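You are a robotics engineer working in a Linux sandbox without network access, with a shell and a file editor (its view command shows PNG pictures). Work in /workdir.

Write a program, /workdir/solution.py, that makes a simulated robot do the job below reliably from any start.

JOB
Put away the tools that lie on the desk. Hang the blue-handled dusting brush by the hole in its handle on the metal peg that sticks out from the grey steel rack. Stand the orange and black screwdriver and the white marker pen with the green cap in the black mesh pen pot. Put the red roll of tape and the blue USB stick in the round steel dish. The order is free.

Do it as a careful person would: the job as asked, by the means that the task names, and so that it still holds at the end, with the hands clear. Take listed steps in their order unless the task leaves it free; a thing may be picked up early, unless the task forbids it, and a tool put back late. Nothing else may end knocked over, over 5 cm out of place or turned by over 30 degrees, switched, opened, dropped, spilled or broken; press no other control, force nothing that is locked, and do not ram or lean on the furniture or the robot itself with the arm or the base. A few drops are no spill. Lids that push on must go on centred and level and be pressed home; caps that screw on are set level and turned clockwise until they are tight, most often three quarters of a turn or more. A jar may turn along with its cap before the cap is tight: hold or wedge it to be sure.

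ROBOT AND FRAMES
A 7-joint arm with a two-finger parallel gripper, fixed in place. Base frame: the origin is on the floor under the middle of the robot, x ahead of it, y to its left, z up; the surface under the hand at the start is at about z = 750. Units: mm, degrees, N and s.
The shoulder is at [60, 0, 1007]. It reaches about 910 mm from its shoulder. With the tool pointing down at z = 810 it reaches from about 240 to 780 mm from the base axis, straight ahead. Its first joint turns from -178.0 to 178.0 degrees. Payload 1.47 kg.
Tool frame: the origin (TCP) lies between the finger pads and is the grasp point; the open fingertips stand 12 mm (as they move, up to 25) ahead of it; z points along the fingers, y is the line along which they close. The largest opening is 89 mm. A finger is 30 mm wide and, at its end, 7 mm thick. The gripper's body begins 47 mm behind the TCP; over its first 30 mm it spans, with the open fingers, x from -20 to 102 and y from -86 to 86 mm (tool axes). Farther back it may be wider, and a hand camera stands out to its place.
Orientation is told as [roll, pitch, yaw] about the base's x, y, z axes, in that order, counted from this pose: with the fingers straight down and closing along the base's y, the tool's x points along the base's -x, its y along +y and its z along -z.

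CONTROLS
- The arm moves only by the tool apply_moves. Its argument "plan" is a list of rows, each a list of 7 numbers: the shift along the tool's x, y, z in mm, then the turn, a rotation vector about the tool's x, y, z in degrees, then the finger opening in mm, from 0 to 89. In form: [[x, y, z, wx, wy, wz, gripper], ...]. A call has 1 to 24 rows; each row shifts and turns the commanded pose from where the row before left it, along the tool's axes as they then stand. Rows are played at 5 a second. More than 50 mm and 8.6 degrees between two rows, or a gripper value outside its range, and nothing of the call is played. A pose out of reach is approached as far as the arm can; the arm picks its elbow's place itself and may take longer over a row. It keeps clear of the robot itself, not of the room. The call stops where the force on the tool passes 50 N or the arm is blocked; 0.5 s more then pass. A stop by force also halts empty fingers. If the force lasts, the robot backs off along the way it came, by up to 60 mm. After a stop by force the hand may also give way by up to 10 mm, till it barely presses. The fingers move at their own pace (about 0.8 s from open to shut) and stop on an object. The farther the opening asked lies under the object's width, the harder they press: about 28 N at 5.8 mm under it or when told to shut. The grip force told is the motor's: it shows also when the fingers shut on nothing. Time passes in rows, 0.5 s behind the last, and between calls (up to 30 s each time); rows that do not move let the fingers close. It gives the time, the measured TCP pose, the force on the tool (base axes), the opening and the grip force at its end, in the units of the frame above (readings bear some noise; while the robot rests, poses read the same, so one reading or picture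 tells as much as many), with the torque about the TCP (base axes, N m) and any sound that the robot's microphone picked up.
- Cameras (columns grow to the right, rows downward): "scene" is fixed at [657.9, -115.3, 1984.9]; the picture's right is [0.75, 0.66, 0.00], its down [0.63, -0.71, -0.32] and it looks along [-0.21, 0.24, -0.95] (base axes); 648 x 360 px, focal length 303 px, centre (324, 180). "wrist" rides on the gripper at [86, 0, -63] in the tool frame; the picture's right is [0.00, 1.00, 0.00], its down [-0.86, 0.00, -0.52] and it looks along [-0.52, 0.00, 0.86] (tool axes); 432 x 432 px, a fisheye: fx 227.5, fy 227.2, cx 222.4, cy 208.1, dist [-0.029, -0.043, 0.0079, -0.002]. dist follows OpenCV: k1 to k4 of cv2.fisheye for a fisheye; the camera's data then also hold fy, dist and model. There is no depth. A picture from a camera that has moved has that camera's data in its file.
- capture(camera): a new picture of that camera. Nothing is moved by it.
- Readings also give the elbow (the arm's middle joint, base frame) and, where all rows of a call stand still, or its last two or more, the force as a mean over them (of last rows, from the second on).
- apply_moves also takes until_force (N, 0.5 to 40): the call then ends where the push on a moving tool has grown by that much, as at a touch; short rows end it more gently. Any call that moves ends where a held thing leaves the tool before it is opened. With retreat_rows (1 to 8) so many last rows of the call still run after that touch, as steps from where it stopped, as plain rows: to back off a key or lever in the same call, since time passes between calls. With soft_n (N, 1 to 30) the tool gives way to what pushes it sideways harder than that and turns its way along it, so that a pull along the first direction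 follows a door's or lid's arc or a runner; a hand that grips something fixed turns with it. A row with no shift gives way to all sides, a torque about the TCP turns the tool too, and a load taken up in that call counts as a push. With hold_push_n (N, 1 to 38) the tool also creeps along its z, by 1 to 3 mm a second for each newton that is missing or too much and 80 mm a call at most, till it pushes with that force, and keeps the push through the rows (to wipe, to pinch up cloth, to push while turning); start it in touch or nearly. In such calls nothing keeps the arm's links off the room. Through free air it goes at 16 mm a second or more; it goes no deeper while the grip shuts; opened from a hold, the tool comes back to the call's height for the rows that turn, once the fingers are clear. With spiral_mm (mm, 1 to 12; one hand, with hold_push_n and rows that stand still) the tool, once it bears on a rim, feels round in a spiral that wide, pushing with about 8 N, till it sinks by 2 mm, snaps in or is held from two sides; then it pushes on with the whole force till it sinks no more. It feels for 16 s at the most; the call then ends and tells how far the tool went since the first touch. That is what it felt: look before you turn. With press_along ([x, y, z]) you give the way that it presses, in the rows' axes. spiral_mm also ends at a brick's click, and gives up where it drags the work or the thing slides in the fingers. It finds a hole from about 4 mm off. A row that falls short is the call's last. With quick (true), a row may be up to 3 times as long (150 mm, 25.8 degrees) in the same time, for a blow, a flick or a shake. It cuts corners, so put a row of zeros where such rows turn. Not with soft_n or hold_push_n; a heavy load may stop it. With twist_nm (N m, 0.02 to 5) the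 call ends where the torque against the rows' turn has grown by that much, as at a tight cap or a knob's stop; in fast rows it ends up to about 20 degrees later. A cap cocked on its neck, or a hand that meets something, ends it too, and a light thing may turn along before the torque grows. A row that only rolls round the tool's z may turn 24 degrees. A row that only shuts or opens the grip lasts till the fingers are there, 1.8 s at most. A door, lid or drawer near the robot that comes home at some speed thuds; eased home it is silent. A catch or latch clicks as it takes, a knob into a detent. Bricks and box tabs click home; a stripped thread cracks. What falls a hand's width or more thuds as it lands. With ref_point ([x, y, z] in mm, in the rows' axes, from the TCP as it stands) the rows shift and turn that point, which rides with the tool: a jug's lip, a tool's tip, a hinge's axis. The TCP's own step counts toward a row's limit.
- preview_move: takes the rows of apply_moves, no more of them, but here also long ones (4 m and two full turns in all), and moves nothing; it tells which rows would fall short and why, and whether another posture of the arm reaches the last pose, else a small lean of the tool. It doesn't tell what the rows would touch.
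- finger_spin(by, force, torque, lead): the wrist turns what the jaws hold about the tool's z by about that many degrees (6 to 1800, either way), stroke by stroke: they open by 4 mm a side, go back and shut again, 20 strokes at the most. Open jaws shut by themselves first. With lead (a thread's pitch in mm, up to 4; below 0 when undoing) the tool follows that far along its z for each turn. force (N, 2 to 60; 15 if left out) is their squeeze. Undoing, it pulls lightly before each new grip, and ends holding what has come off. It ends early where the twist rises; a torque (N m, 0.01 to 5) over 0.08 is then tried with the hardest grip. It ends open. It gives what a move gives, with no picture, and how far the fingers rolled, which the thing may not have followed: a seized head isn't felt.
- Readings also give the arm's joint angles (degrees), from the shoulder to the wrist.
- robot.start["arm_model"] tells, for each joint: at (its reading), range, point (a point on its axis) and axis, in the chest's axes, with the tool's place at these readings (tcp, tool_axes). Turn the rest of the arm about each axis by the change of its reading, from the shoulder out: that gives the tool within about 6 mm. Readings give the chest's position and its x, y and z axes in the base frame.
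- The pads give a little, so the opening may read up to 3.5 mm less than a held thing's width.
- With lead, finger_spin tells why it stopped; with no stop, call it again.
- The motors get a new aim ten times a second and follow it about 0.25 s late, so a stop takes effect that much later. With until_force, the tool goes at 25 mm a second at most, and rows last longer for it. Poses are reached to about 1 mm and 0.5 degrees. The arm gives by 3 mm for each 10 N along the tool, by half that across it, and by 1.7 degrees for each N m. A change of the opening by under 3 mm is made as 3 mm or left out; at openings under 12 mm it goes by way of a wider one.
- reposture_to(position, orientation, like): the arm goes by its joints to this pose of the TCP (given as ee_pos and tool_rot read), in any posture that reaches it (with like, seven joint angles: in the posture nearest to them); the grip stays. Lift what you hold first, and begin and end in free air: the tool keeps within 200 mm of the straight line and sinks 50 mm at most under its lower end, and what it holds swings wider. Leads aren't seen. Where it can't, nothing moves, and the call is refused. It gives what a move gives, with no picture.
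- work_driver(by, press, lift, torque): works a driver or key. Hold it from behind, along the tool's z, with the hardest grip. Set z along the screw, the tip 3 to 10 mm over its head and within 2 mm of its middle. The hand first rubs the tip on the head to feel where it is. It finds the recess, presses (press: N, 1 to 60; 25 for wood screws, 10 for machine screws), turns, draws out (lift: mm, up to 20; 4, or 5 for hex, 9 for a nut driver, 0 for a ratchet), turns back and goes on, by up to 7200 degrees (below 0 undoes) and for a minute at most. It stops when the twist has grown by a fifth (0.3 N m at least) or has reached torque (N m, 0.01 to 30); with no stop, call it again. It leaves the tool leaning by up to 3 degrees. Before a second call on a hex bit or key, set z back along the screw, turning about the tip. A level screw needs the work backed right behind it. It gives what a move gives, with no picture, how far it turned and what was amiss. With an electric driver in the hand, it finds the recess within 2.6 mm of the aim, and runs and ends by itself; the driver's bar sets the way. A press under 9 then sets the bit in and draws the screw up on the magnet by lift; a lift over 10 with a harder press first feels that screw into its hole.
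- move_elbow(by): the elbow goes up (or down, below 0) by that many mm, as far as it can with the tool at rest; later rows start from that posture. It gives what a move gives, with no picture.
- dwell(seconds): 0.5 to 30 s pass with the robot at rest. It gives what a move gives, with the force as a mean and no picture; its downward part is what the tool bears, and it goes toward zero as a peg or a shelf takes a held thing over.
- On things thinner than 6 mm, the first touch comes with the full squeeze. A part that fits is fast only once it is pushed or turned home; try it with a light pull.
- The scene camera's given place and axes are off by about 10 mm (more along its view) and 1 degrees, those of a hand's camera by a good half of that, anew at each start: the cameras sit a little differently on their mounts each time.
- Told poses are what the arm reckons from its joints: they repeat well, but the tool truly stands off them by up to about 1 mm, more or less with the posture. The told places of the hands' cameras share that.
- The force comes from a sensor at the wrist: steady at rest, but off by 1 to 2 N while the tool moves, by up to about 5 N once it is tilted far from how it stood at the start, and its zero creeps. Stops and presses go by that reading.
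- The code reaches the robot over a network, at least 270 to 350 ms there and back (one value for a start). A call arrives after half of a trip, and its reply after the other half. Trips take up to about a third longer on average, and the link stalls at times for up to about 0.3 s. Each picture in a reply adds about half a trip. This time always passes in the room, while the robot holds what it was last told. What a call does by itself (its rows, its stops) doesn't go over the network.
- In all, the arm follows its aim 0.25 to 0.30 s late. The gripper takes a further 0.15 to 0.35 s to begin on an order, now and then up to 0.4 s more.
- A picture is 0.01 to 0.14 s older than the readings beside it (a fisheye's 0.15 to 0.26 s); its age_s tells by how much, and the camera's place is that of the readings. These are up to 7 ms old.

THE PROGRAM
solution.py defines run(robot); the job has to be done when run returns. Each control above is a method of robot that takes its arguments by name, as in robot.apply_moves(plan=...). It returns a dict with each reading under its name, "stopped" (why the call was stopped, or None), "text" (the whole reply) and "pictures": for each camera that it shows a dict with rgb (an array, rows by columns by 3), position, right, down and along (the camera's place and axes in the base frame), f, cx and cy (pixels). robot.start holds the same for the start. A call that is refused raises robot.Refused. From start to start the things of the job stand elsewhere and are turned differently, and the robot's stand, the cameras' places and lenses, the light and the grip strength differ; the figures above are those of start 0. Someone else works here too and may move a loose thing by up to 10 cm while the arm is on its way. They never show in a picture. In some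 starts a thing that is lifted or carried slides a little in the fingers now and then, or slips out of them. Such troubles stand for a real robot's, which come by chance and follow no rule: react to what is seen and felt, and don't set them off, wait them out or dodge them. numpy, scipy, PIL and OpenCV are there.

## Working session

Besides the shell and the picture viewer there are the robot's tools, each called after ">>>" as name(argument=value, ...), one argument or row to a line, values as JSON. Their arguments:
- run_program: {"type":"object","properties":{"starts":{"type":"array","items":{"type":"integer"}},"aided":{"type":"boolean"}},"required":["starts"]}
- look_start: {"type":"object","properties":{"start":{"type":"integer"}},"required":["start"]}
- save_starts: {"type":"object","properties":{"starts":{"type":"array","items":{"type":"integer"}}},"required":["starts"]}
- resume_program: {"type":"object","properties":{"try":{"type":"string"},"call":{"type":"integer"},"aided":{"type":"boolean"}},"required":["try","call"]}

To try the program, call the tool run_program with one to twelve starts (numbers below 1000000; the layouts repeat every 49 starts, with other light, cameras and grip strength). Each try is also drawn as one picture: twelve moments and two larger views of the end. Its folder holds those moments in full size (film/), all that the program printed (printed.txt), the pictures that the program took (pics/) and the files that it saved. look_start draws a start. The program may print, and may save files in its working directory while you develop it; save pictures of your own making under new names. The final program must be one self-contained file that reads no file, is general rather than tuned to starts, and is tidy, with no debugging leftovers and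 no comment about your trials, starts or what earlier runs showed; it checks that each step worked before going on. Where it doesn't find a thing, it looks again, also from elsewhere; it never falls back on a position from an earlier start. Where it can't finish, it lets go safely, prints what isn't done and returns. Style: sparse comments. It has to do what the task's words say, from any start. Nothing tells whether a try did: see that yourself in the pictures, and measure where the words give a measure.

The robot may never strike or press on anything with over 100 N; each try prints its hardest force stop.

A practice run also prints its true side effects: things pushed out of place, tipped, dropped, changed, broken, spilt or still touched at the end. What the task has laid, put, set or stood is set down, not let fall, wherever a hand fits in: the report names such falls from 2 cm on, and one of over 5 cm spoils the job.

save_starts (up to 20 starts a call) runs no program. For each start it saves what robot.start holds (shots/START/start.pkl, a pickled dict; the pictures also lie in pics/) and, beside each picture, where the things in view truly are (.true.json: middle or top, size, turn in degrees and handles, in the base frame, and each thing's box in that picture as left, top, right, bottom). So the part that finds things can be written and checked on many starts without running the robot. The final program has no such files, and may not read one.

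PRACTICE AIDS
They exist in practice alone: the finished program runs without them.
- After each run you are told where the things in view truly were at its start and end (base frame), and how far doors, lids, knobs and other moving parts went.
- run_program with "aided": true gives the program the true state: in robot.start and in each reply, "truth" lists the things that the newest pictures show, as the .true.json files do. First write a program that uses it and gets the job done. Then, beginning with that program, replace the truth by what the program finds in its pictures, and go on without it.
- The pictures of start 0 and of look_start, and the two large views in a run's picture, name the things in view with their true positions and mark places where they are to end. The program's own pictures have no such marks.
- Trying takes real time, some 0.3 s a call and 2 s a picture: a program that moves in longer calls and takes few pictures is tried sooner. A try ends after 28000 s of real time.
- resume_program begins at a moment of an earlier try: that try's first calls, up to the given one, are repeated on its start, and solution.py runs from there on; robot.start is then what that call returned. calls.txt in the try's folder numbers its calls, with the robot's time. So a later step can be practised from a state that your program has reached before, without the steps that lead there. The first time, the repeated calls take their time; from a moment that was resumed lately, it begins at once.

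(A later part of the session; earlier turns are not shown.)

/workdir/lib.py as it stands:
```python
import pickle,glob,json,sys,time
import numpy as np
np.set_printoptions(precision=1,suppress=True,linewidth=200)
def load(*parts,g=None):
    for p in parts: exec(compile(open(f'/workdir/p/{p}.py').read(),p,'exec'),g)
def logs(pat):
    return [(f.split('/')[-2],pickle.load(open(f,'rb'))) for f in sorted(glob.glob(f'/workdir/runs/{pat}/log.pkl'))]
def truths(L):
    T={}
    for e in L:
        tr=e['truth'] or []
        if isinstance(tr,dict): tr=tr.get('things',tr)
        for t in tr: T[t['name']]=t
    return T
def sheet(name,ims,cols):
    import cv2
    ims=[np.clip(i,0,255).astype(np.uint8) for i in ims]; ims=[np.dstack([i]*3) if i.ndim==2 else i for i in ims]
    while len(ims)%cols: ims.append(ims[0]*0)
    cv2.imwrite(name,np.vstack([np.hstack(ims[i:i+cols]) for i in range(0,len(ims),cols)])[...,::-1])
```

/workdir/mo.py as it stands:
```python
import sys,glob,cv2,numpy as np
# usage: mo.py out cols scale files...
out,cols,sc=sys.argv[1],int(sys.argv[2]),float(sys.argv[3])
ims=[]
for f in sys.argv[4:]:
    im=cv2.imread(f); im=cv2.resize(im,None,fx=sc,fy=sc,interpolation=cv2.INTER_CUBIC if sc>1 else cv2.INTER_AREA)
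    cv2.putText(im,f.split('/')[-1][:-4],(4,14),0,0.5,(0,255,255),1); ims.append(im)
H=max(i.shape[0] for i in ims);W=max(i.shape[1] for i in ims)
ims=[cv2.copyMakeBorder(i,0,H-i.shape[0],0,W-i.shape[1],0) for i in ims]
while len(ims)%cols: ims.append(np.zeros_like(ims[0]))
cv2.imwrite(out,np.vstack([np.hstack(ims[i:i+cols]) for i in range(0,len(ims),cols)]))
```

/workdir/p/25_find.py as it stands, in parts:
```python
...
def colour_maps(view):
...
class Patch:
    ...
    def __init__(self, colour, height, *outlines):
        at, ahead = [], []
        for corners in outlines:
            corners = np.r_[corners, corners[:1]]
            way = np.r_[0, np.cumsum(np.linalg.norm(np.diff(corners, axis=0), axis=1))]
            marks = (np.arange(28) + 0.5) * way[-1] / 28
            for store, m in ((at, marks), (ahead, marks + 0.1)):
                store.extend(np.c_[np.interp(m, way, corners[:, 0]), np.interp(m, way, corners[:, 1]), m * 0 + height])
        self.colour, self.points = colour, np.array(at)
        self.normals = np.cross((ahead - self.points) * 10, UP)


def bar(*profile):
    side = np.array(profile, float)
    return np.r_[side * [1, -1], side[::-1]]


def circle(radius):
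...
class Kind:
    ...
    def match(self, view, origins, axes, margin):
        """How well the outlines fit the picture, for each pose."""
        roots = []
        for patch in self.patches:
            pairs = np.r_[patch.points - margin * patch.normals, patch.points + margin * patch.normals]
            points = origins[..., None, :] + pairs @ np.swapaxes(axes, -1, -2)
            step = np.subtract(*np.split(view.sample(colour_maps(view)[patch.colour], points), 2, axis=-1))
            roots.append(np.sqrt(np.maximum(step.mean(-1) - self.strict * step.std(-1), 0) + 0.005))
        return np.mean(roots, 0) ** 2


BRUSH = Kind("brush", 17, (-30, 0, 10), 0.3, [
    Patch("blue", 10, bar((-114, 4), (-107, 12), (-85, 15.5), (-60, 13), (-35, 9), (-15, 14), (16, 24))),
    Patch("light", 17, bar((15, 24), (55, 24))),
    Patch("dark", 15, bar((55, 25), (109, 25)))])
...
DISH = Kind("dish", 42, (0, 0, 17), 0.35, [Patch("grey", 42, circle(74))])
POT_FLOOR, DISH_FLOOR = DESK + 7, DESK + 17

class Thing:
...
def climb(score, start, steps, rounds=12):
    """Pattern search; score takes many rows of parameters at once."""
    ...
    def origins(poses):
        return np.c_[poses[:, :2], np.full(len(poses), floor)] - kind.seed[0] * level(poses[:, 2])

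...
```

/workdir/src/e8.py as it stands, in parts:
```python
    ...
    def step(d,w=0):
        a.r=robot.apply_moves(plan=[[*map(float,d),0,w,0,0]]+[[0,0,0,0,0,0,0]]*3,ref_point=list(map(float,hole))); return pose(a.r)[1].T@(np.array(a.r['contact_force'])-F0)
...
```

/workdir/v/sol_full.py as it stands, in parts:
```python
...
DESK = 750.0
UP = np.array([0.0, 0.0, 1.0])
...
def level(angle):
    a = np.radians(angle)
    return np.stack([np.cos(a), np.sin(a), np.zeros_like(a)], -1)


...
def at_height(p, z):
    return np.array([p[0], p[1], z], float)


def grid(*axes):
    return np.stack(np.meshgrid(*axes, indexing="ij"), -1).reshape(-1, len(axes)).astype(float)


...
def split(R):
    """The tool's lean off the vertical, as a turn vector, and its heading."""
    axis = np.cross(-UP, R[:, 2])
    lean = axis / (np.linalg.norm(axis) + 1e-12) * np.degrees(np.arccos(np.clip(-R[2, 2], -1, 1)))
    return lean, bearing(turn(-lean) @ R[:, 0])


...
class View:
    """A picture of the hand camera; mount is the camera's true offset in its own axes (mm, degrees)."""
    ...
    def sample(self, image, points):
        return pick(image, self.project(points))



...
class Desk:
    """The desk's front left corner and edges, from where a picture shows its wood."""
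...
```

```bash
cd /workdir && cat > th.py <<'EOF'
import sys,re,itertools
cols=[]
for f in sys.argv[1:]:
    rows=[l for l in open(f+'/notes.txt') if ' th ' in l]
    hole=[l for l in open(f+'/notes.txt') if ' hole ' in l and 'peg [' in l]
    h=[float(x) for x in re.findall(r'-?\d+\.\d*',hole[-1].split('hole')[1])]
    c=[]
    for l in rows:
        x=[float(v) for v in re.findall(r'-?\d+\.\d*',l)]
        c.append('%4.1f %4.1f %5.1f|%4.1f %4.1f %4.1f'%(x[0]+h[0],x[1]+h[1],x[2]+h[2],*x[3:6]))
    cols.append(c)
for r in itertools.zip_longest(*cols,fillvalue=' '*30): print('   '.join(r))
EOF
python3 th.py runs/025_start{2,10,15,23}; python3 mo.py v/a.png 4 0.9 $(for s in 2 10 15 23; do python3 - <<EOF
import pickle,cv2
L=pickle.load(open('runs/025_start$s/log.pkl','rb'))
for i,e in enumerate([e for e in L if e['tag'] in('in_place','put_away')]):
    if i in (0,2,3,5): cv2.imwrite('v/s${s}_%d.png'%i,e['pic']['rgb'][...,::-1]); print('v/s${s}_%d.png'%i)
EOF
done)
```

```text
-0.3 -0.3 -19.7| 0.0  0.0  0.9   -0.5  0.0 -19.8|-0.6  1.1 -1.6    0.1  0.5 -19.5|-0.4 -0.6  0.3   -0.4  0.4 -19.1|-0.9  0.2  0.5
 0.6  0.5 -18.9|-0.1 -0.0  0.7    0.1  0.3 -19.5|-0.6  1.0 -1.6   -0.1 -0.3 -18.9|-0.5 -0.6  0.3   -0.1 -0.7 -19.2|-1.1  0.2  0.5
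-0.8  0.0 -17.3| 0.1  0.0  0.8   -0.1  0.2 -16.0|-0.5  1.3 -1.5    0.3  0.3 -16.8|-0.6 -0.5  0.4    0.4  0.6 -16.9|-1.0  0.3  0.4
 0.3 -0.9 -14.6|-0.0  0.0  0.8   -0.1  0.5 -15.9|-0.2  1.2 -1.6   -0.1 -0.4 -16.3|-0.2 -0.5  0.5   -0.2 -0.7 -15.6|-0.9  0.3  0.5
 0.2  1.0 -14.9|-0.1 -0.0  0.8   -0.1 -0.4 -14.1|-0.5  0.9 -1.5    0.1  0.4 -12.9|-0.4 -0.2  0.5    0.2  0.0 -13.3|-1.3  0.1  0.2
-0.1 -0.3 -13.8|-1.7  0.1 -1.9    0.1  0.0 -12.4|-0.7  1.1 -1.7    0.2 -0.7 -12.8|-0.9 -0.3 -0.1    0.2  0.0 -13.4|-1.4  0.2  0.2
-0.1 -0.5 -14.5| 0.0 -0.1  0.7    0.2  0.1 -12.3|-1.7  2.5 -4.0   -0.2  0.2 -12.1|-2.0 -1.2 -0.8   -0.5 -0.6 -10.8|-2.8 -0.6  0.7
-1.6  1.1 -13.3|-0.1  0.1  0.8   -0.2  0.9 -13.1|-0.6  1.2 -1.7   -0.9  0.0  -8.8|-1.2 -1.2  0.2   -0.5 -0.7 -10.8|-3.6 -0.9 -0.5
 0.1 -0.4 -13.6|-0.5 -0.1 -0.6   -0.9  0.0 -12.2|-0.4  1.2 -1.4   -0.9 -0.3  -7.5|-3.2  0.1  0.1   -0.8 -0.6  -7.5|-2.9 -2.1 -0.3
 0.1 -0.7 -15.0|-0.2 -0.0  0.6   -0.6 -0.1 -11.7|-2.6  2.3 -3.4   -0.9 -0.4  -7.1|-3.4 -0.2 -0.4   -0.8 -0.6  -6.4|-2.1 -1.6 -0.1
-1.4  0.8 -14.4|-0.1  0.0  0.8   -0.3  1.1 -13.0|-0.5  1.1 -1.7   -1.6  0.1  -4.6|-0.3 -0.7  0.2   -1.3 -0.5  -4.7| 1.5 -1.5  0.2
-0.6  0.0 -12.5|-1.9  0.1 -1.0   -0.4  1.1 -13.0|-0.4  1.0 -1.7   -1.7 -0.3  -4.0| 1.4 -0.7 -0.2   -1.5 -0.9  -2.7| 0.9  0.3  0.1
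-0.9 -0.6 -14.9|-0.1  0.0  0.8   -0.8  0.3 -10.3|-0.5  1.1 -1.7   -1.7  0.2  -1.6| 2.4 -0.9 -0.3   -1.0 -1.3  -2.1| 0.1  3.1 -0.2
-1.1  0.6 -13.6|-0.1  0.1  0.6   -0.8  0.7  -9.8|-1.3  2.0 -2.2   -1.1 -0.3   0.3| 0.4 -0.5  0.3   -1.2 -1.5   0.2|-0.4  3.7 -0.4
-1.3 -0.1 -13.3|-0.2  0.0  0.7   -1.2  0.8  -7.7|-0.5  1.4 -1.7   -1.0 -0.2   0.6|-1.1 -0.6  0.3   -1.1 -1.4   0.9|-1.4  3.3 -0.4
-1.5  0.4 -10.1|-2.9  0.2 -1.2   -1.0  0.6  -6.1|-1.4  1.7 -1.8   -0.9 -0.3   2.5|-1.0  0.1  0.2   -0.4 -1.1   2.3|-2.0  0.5  0.5
-0.6 -0.3 -14.4|-0.1  0.0  0.5   -1.0  1.0  -6.1|-1.1  1.0 -1.8   -0.8  0.0   4.0|-2.5 -0.6  0.1   -0.9 -0.7   3.0|-3.7 -0.5 -0.5
-1.9  0.1 -12.8|-0.1 -0.0  0.7   -1.2  1.2  -3.0|-0.8  0.1 -1.8   -0.9  0.1   4.6|-1.0 -1.0  0.2   -0.9 -0.6   5.0|-2.6 -2.9 -0.4
-1.7  0.3 -10.9|-0.0  0.1  0.7   -1.3  1.3  -1.1|-0.3 -0.6 -2.1                                                                  
-2.0  0.4  -9.1| 0.1  1.5  0.7   -1.3  1.2  -1.4|-0.3  0.2 -1.5                                                                  
-2.0  0.3  -9.1|-0.0  2.4  0.6   -1.1  0.5   1.6|-1.0  3.1 -2.2                                                                  
-1.7  0.4  -6.0|-0.6  0.4  0.9   -1.2  0.5   2.0|-0.5  3.6 -2.5                                                                  
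-1.9  0.8  -5.0|-0.4 -0.4  0.7   -1.3  0.5   4.1|-0.4  1.6 -1.8                                                                  
-2.0  1.0  -3.5|-0.3 -0.6  0.7   -1.0  1.2   5.4|-0.6  0.6 -1.8                                                                  
-2.1  1.0  -1.7|-0.1 -1.1  0.5                                                                                                   
-2.2  0.7   0.0| 0.3 -0.2  0.6                                                                                                   
-2.2  0.7   0.3| 0.2 -0.3  0.7                                                                                                   
-2.1  0.8   2.3| 0.8  0.0  0.6                                                                                                   
-2.4  0.4   4.4| 0.2 -0.1  0.9                                                                                                   
-1.9  0.9   5.3|-0.6 -0.4  0.5                                                                                                   
```

View /workdir/v/a.png

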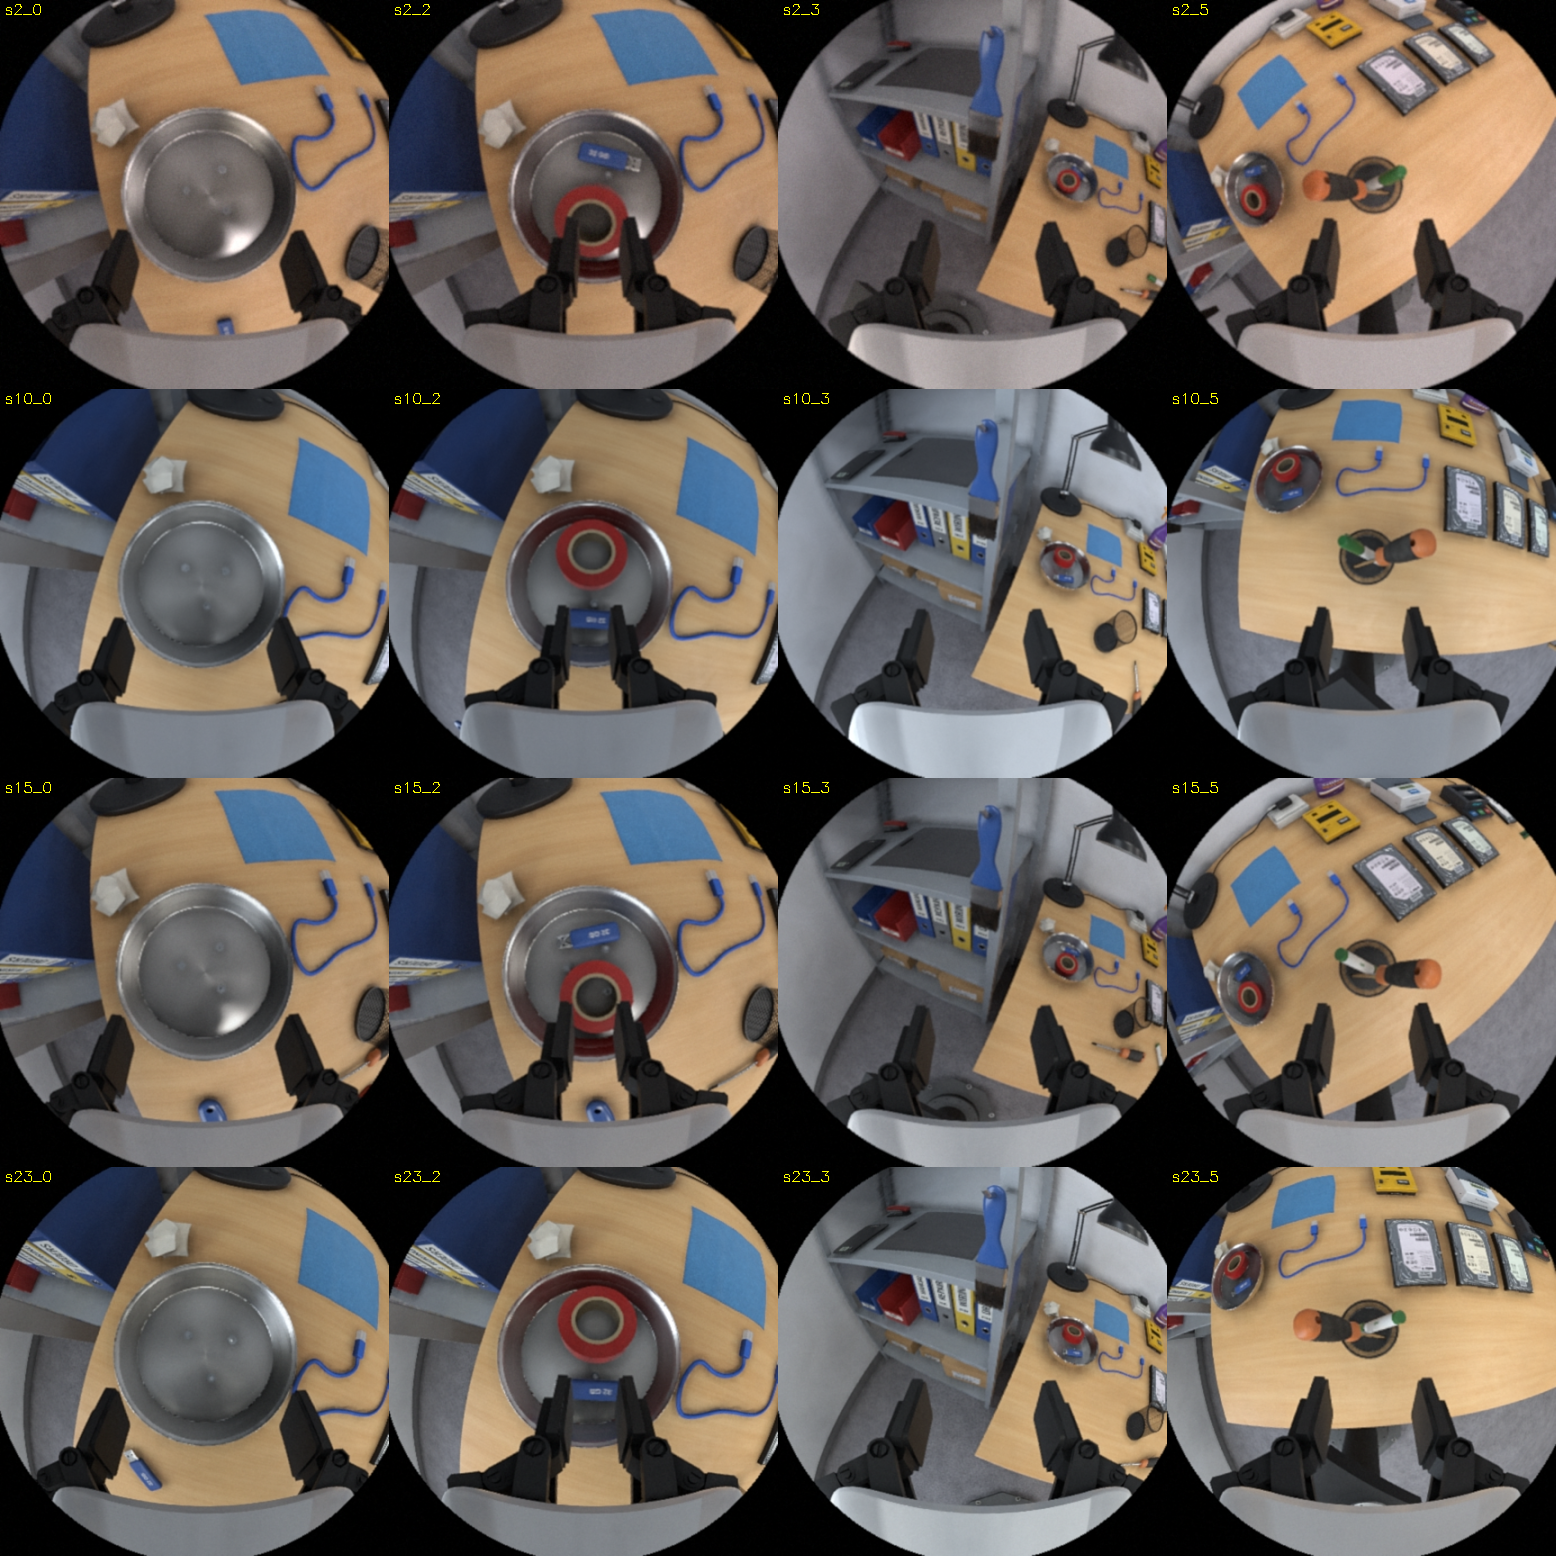

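```bash
cd /workdir && cat > tr.py <<'EOF'
import pickle,sys
L=pickle.load(open(sys.argv[1]+'/log.pkl','rb')); last={}
for e in L:
    tr=e['truth'] or []
    if isinstance(tr,dict): tr=tr['things']
    for t in tr:
        if 'centre' in t and (len(sys.argv)<3 or any(k in t['name'] for k in sys.argv[2:])) and t['name']!='case screw':
            s=(t['centre'],t.get('yaw'),t.get('tilt'))
            o=last.get(t['name'])
            if o is None and len(sys.argv)>2 or o is not None and max(abs(a-b) for a,b in zip(o[0],s[0]))>2: print(e['n'],e['tag'],t['name'],s,'HELD' if e['held'] else '')
            last[t['name']]=s
EOF
python3 tr.py runs/025_start23 screwdriver; sed -n 160,170p runs/025_start23/calls.txt; ls runs/025_start23/film runs/025_start23/pics | tr '\n' ' '; python3 - <<'EOF'
import pickle,cv2,numpy as np
L=pickle.load(open('/workdir/runs/025_start23/log.pkl','rb'))
ims=[e['pic']['rgb'] for e in L if 160<e['n']<186]
print([e['n'] for e in L if 160<e['n']<186])
cv2.imwrite('/workdir/v/a.png',np.hstack([ims[0],ims[2],ims[-1]])[...,::-1])
EOF
```

```text
0 start cross screwdriver ([414.0, 210.0, 765.0], 143.0, 0) 
69 locate_peg flat screwdriver ([134.0, 884.0, 1295.0], -45.0, 0) 
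173 survey cross screwdriver ([487.0, 151.0, 765.0], 142.0, 0) 
193 check_on cross screwdriver ([408.0, 380.0, 998.0], 48.0, 10) HELD
202 in_place cross screwdriver ([431.0, 335.0, 845.0], -59.0, 58) 
160 320.6 s apply_moves
161 321.9 s dwell
162 322.3 s capture
163 324.5 s apply_moves
164 326.4 s apply_moves
165 330.0 s apply_moves
166 331.3 s apply_moves
167 333.0 s apply_moves
168 334.3 s apply_moves
169 335.8 s apply_moves
170 341.5 s apply_moves
runs/025_start23/film: 00_0s.png 01_34s.png 02_54s.png 03_76s.png 04_102s.png 05_121s.png 06_154s.png 07_185s.png 08_233s.png 09_289s.png 10_341s.png 11_422s.png  runs/025_start23/pics: 000_scene.json 000_scene.png 000_wrist.json 000_wrist.png 007_wrist.json 007_wrist.png 010_wrist.json 010_wrist.png 014_wrist.json 014_wrist.png 018_wrist.json 018_wrist.png 024_wrist.json 024_wrist.png 036_wrist.json 036_wrist.png 048_wrist.json 048_wrist.png 054_wrist.json 054_wrist.png 066_wrist.json 066_wrist.png 078_wrist.json 078_wrist.png 082_wrist.json 082_wrist.png 085_wrist.json 085_wrist.png 089_wrist.json 089_wrist.png 095_wrist.json 095_wrist.png 107_wrist.json 107_wrist.png 110_wrist.json 110_wrist.png 165_wrist.json 165_wrist.png 170_wrist.json 170_wrist.png 180_wrist.json 180_wrist.png 191_wrist.json 191_wrist.png 197_wrist.json 197_wrist.png 209_wrist.json 209_wrist.png 212_wrist.json 212_wrist.png 215_wrist.json 215_wrist.png 221_wrist.json 221_wrist.png 231_wrist.json 231_wrist.png 241_wrist.json 241_wrist.png 244_wrist.json 244_wrist.png 247_wrist.json 247_wrist.png 250_wrist.json 250_wrist.png [162, 173, 176, 179, 184]
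```

View /workdir/v/a.png

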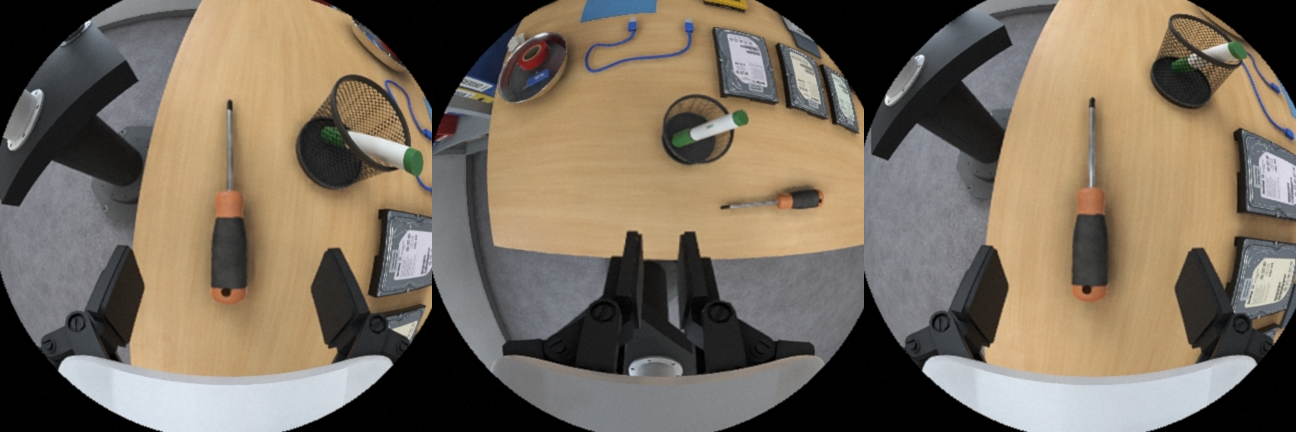

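```bash
cd /workdir && python3 - <<'EOF'
f=open('p/25_find.py').read()
f=f.replace('''        self.normals = np.cross((ahead - self.points) * 10, UP)
''','''        self.normals = np.cross((ahead - self.points) * 10, UP)

    def contrast(self, view, origins, axes, margin):
        """How much more of the colour lies just inside the outline than just outside, for each pose and point."""
        pairs = np.r_[self.points - margin * self.normals, self.points + margin * self.normals]
        points = origins[..., None, :] + pairs @ np.swapaxes(axes, -1, -2)
        return np.subtract(*np.split(view.sample(colour_maps(view)[self.colour], points), 2, axis=-1))
''')
old=f[f.index("        roots = []\n"):f.index("BRUSH = Kind")]
f=f.replace(old,'''        steps = [patch.contrast(view, origins, axes, margin) for patch in self.patches]
        fits = [np.maximum(step.mean(-1) - self.strict * step.std(-1), 0) for step in steps]
        return np.sqrt(np.array(fits) + 0.005).mean(0) ** 2


''')
f=f.replace("DESK + 7, DESK + 17","DESK + 7, DESK + 14")
open('p/25_find.py','w').write(f)
EOF
cat > p/28_check.py <<'EOF'


def hangs(view, tip, desk):
    """Whether the picture shows the brush's handle hanging from the peg with that tip."""
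    handle = BRUSH.patches[0]
    plumb = np.c_[-UP, desk.axes[0], -desk.axes[1]]

    def fit(poses):
        axes = plumb @ Rotation.from_euler("zy", poses[:, 3:] * [1, -1], degrees=True).as_matrix()
        holes = tip + poses[:, :3] @ desk.axes
        return handle.contrast(view, holes + axes @ [102, 0, -9], axes, 3).mean(-1)

    poses = grid((-4, 0, 4), np.arange(5, 76, 5), (-20, -14, -8), np.arange(-15, 16, 3), np.arange(0, 46, 5))
    pose, score = climb(fit, poses[fit(poses).argmax()], (0, 2, 0, 1.5, 2.5), 6)
    return score, pose


def coloured(views, colour, places):
    """Those of the places at which all views show the colour."""
    return places[np.min([view.sample(colour_maps(view)[colour], places) for view in views], 0) > 0.6]


def find_specks(view, centre):
    """Small loose parts on the dish's floor."""
    floor = grid(np.arange(-60, 61), np.arange(-60, 61), [4]).reshape(121, 121, 3)
    image = ndimage.gaussian_filter(view.sample(np.log(view.rgb.mean(2) + 10), centre + floor), 0.8)
    rough = ndimage.gaussian_filter(abs(image - ndimage.median_filter(image, 11)), 2.5)
    inside = abs(np.hypot(floor[..., 0], floor[..., 1]) - 26) < 18
    peaks = inside & (rough == ndimage.maximum_filter(rough, 15))
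    return floor[peaks], rough[peaks] / np.median(rough[inside]), image, rough
EOF
cat > t30.py <<'EOF'
from lib import *
load('10_base','20_view','25_find','26_desk','28_check',g=globals())
ims=[]
for name,L in logs('024_*')+logs('025_*'):
    T=truths(L); m=L[-1]['mount']; V=lambda e:View(e['pic'],e['state']['grip_width'],m)
    desk=Desk(View(L[0]['pic'],88.7,np.zeros(6)))
    dish=at_height(T['steel parts dish']['centre'],DISH_FLOOR)
    e=[e for e in L if e['tag']=='put_away'][0]
    P,s,im,r=find_specks(V(e),dish)
    o=np.argsort(-s)[:6]
    print(name,[(P[i][:2].astype(int).tolist(),round(s[i],1)) for i in o],[(np.array(t['centre'])-dish)[:2].tolist() for t in e['truth'] if t['name']=='case screw'])
    ims+=[cv2.resize((im-np.median(im))*250+128,None,fx=2.5,fy=2.5),cv2.resize(r*4000,None,fx=2.5,fy=2.5)]
    t=T['rack peg']; tip=at_height(np.array(t['top']) - 47 * level(t['yaw'] + 90), 1138.3)
    for e in L:
        if e['tag'] in('in_place','locate_peg') and e['pic']['position'][2]>1150 and e['pic']['along'][2]>-0.93: print('   hang',e['tag'],hangs(V(e),tip,desk))
sheet('v/a.png',ims[::2]+ims[1::2],5)
EOF
python3 t30.py
```

```text
024_start0 [([24, 2], np.float32(17.7)), ([-9, 21], np.float32(12.8)), ([-9, -15], np.float32(5.8)), ([-15, -37], np.float32(5.4)), ([11, -29], np.float32(1.9)), ([-38, -6], np.float32(1.7))] [[-5.0, -21.0], [-7.0, 22.0], [27.0, 2.0]]
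   hang locate_peg (np.float32(0.17486489), array([  4. ,  18. , -20. ,  11.2,  23.8]))
   hang locate_peg (np.float32(0.21651272), array([ -4. ,   2. , -14. ,  -6.8,  11.2]))
   hang locate_peg (np.float32(0.16957283), array([ -4. ,   4. ,  -8. , -14.2,  14.4]))
025_start10 [([-9, 21], np.float32(15.8)), ([-6, -24], np.float32(8.2)), ([27, 2], np.float32(6.4)), ([13, -38], np.float32(2.7)), ([-20, -2], np.float32(1.5)), ([-34, 3], np.float32(1.5))] [[-4.0, -21.0], [-7.0, 21.0], [27.0, 1.0]]
   hang locate_peg (np.float32(0.1676298), array([  0. ,  14.8, -20. ,  11.6,  24.7]))
   hang locate_peg (np.float32(0.17427282), array([  4. ,   4.6, -14. , -14.8,  14.8]))
   hang locate_peg (np.float32(0.14639714), array([ -4. ,   7. ,  -8. , -15.4,  18.1]))
   hang in_place (np.float32(0.768602), array([ 4. , 15. , -8. , -1.5,  1.2]))
025_start15 [([-37, -11], np.float32(10.6)), ([-22, -12], np.float32(7.8)), ([8, 19], np.float32(5.0)), ([17, -18], np.float32(4.7)), ([-16, -35], np.float32(2.8)), ([-37, 10], np.float32(1.5))] [[-18.0, -12.0], [10.0, 20.0], [20.0, -18.0]]
   hang locate_peg (np.float32(0.18260272), array([  4. ,  17.8, -20. ,   9. ,  23.4]))
   hang locate_peg (np.float32(0.18806073), array([-4. ,  4.5, -8. , -8.4, 14.7]))
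   hang locate_peg (np.float32(0.1316003), array([ -4. ,  49.2, -20. , -12.2,  44.4]))
   hang in_place (np.float32(0.7623435), array([  0. ,  27. , -14. ,   1.9,   5. ]))
025_start2 [([18, -18], np.float32(7.3)), ([-34, -8], np.float32(6.3)), ([-24, -16], np.float32(5.5)), ([8, 20], np.float32(5.5)), ([-36, 8], np.float32(1.5)), ([33, 13], np.float32(1.1))] [[-18.0, -12.0], [10.0, 20.0], [20.0, -18.0]]
   hang locate_peg (np.float32(0.1639439), array([  4. ,   4.5, -20. ,  -1.1,  14.4]))
   hang locate_peg (np.float32(0.17829391), array([ -4. ,   2.2, -14. , -15.6,  12.8]))
   hang locate_peg (np.float32(0.13174526), array([ -4. ,  49. , -14. ,  -9.4,  50.6]))
   hang in_place (np.float32(0.8123513), array([ -4. ,  28.5, -14. ,   2.6,  13.8]))
025_start23 [([26, 0], np.float32(18.2)), ([-4, -23], np.float32(12.3)), ([-7, 21], np.float32(6.7)), ([13, -39], np.float32(2.2)), ([-25, -1], np.float32(1.6)), ([30, 25], np.float32(1.1))] [[-4.0, -21.0], [27.0, 1.0], [-7.0, 21.0]]
   hang locate_peg (np.float32(0.19714443), array([  4. ,   5. , -20. ,   2.9,  15. ]))
   hang locate_peg (np.float32(0.17621277), array([ -4. ,   1.8,  -8. , -12.9,  12.2]))
   hang locate_peg (np.float32(0.14932749), array([  0. ,  54. , -20. ,  -9.8,  52.5]))
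   hang in_place (np.float32(0.7621951), array([  0. ,  39.2, -14. ,   0.8,   5. ]))
```

View /workdir/v/a.png

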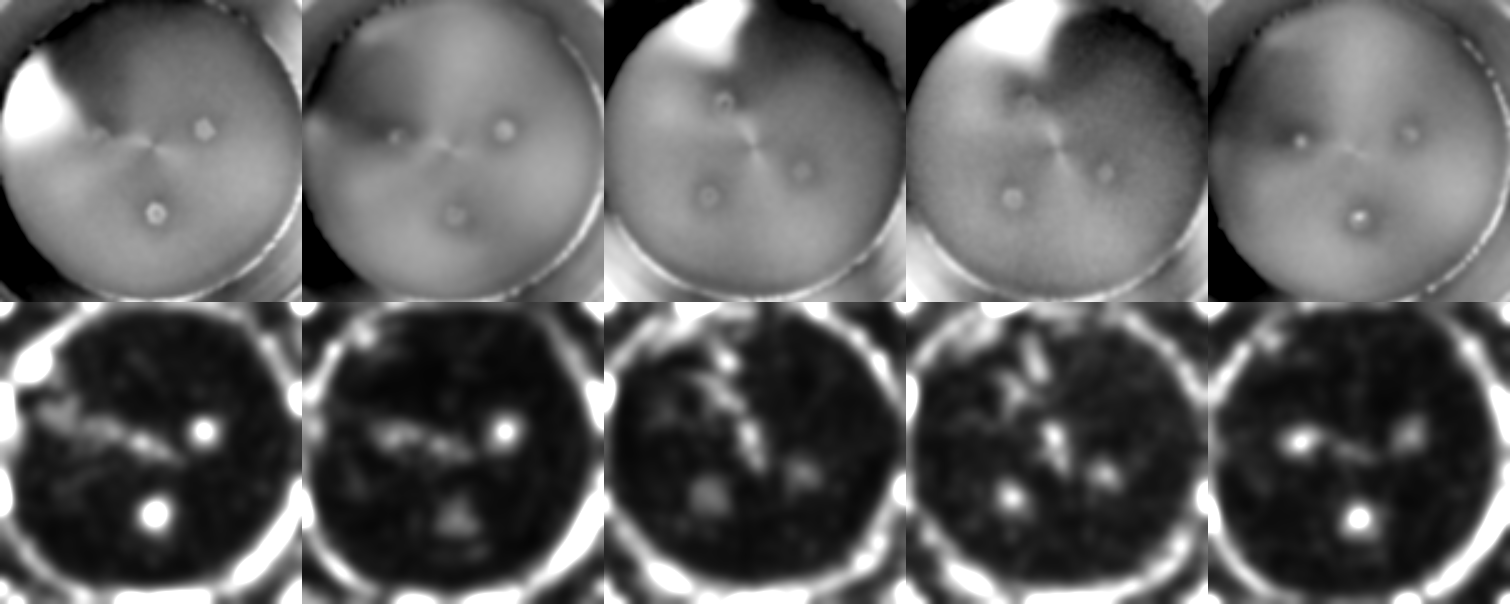

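```bash
cd /workdir && python3 - <<'EOF'
s=open('p/28_check.py').read()
s=s[:s.index("def find_specks")]+'''def find_specks(view, centre):
    """Small bright parts on the dish's floor."""
    floor = centre + grid(np.arange(-46, 47), np.arange(-46, 47), [6]).reshape(93, 93, 3)
    light = cv2.GaussianBlur(np.log(view.rgb.mean(2) + 10), (0, 0), 1.6)
    around = [view.sample(light, floor + a) + view.sample(light, floor - a) for a in 6 * level(np.arange(0, 180, 22.5))]
    rise = view.sample(light, floor) - np.max(around, 0) / 2
    inside = abs(np.linalg.norm(floor - centre, axis=2) - 28) < 18
    peaks = inside & (rise == ndimage.maximum_filter(rise, 15))
    return floor[peaks]-centre, rise[peaks]*100, rise, rise
'''
open('p/28_check.py','w').write(s)
EOF
sed -i 's/round(s\[i\],1))/round(float(s[i]),1))/' t30.py; python3 t30.py | grep -v hang
```

```text
024_start0 [([24, 1], 19.5), ([-9, 21], 14.4), ([-18, -33], 5.2), ([15, -36], 3.0), ([-8, -20], 2.3), ([-37, -6], 2.1)] [[-5.0, -21.0], [-7.0, 22.0], [27.0, 2.0]]
025_start10 [([-9, 21], 13.9), ([-5, -23], 9.3), ([26, 1], 5.8), ([15, -37], 3.7), ([10, 34], 1.6), ([-34, 2], 1.5)] [[-4.0, -21.0], [-7.0, 21.0], [27.0, 1.0]]
025_start15 [([-8, -2], 10.5), ([-21, -12], 9.0), ([-37, -14], 7.7), ([8, 19], 5.5), ([19, -18], 5.0), ([-15, -35], 4.0)] [[-18.0, -12.0], [10.0, 20.0], [20.0, -18.0]]
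025_start2 [([17, -18], 11.6), ([8, 19], 7.7), ([-15, -36], 3.1), ([-29, 31], 2.8), ([28, -34], 2.7), ([-18, -13], 2.3)] [[-18.0, -12.0], [10.0, 20.0], [20.0, -18.0]]
025_start23 [([26, 0], 26.0), ([-4, -23], 17.8), ([-7, 21], 7.1), ([14, -38], 3.8), ([16, 40], 2.3), ([-43, -3], 2.0)] [[-4.0, -21.0], [27.0, 1.0], [-7.0, 21.0]]
```

```bash
cd /workdir && cat > scr.py <<'EOF'
import pickle,sys
for f in sys.argv[1:]:
    L=pickle.load(open(f+'/log.pkl','rb')); S={}
    for e in L:
        tr=e['truth'] or []
        if isinstance(tr,dict): tr=tr['things']
        for t in tr:
            if t['name']=='case screw': S.setdefault((tuple(t['centre']),t['yaw'],t['tilt']),e['n'])
            if t['name'] in('insulating tape','usb stick'): S[t['name']]=(t['centre'][2],t['tilt'])
    print(f,S)
EOF
python3 scr.py runs/024_start0 runs/025_*
```

```text
runs/024_start0 {'insulating tape': (775.0, 3), 'usb stick': (770.0, 8), ((529.0, 350.0, 768.0), 55.0, 0): 15, ((527.0, 393.0, 768.0), -25.0, 0): 15, ((561.0, 373.0, 768.0), 170.0, 0): 15, ((529.0, 350.0, 769.0), 55.0, 2): 38, ((559.0, 371.0, 769.0), 169.0, 1): 61}
runs/025_start10 {'insulating tape': (780.0, 12), 'usb stick': (768.0, 0), ((353.0, 598.0, 768.0), 55.0, 0): 14, ((350.0, 640.0, 768.0), -25.0, 0): 14, ((384.0, 620.0, 768.0), 170.0, 0): 14, ((354.0, 600.0, 768.0), 55.0, 0): 60, ((350.0, 639.0, 768.0), -25.0, 0): 74}
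runs/025_start15 {'insulating tape': (773.0, 0), 'usb stick': (768.0, 0), ((622.0, -127.0, 768.0), 10.0, 0): 15, ((650.0, -95.0, 768.0), -70.0, 0): 15, ((660.0, -133.0, 768.0), 125.0, 0): 15}
runs/025_start2 {'insulating tape': (780.0, 12), 'usb stick': (768.0, 0), ((622.0, -177.0, 768.0), 10.0, 0): 14, ((650.0, -145.0, 768.0), -70.0, 0): 14, ((660.0, -183.0, 768.0), 125.0, 0): 14, ((657.0, -181.0, 768.0), 126.0, 0): 60}
runs/025_start23 {'insulating tape': (780.0, 13), 'usb stick': (770.0, 9), ((353.0, 598.0, 768.0), 55.0, 0): 14, ((384.0, 620.0, 768.0), 170.0, 0): 14, ((350.0, 640.0, 768.0), -25.0, 0): 14, ((354.0, 601.0, 768.0), 55.0, 0): 60}
```

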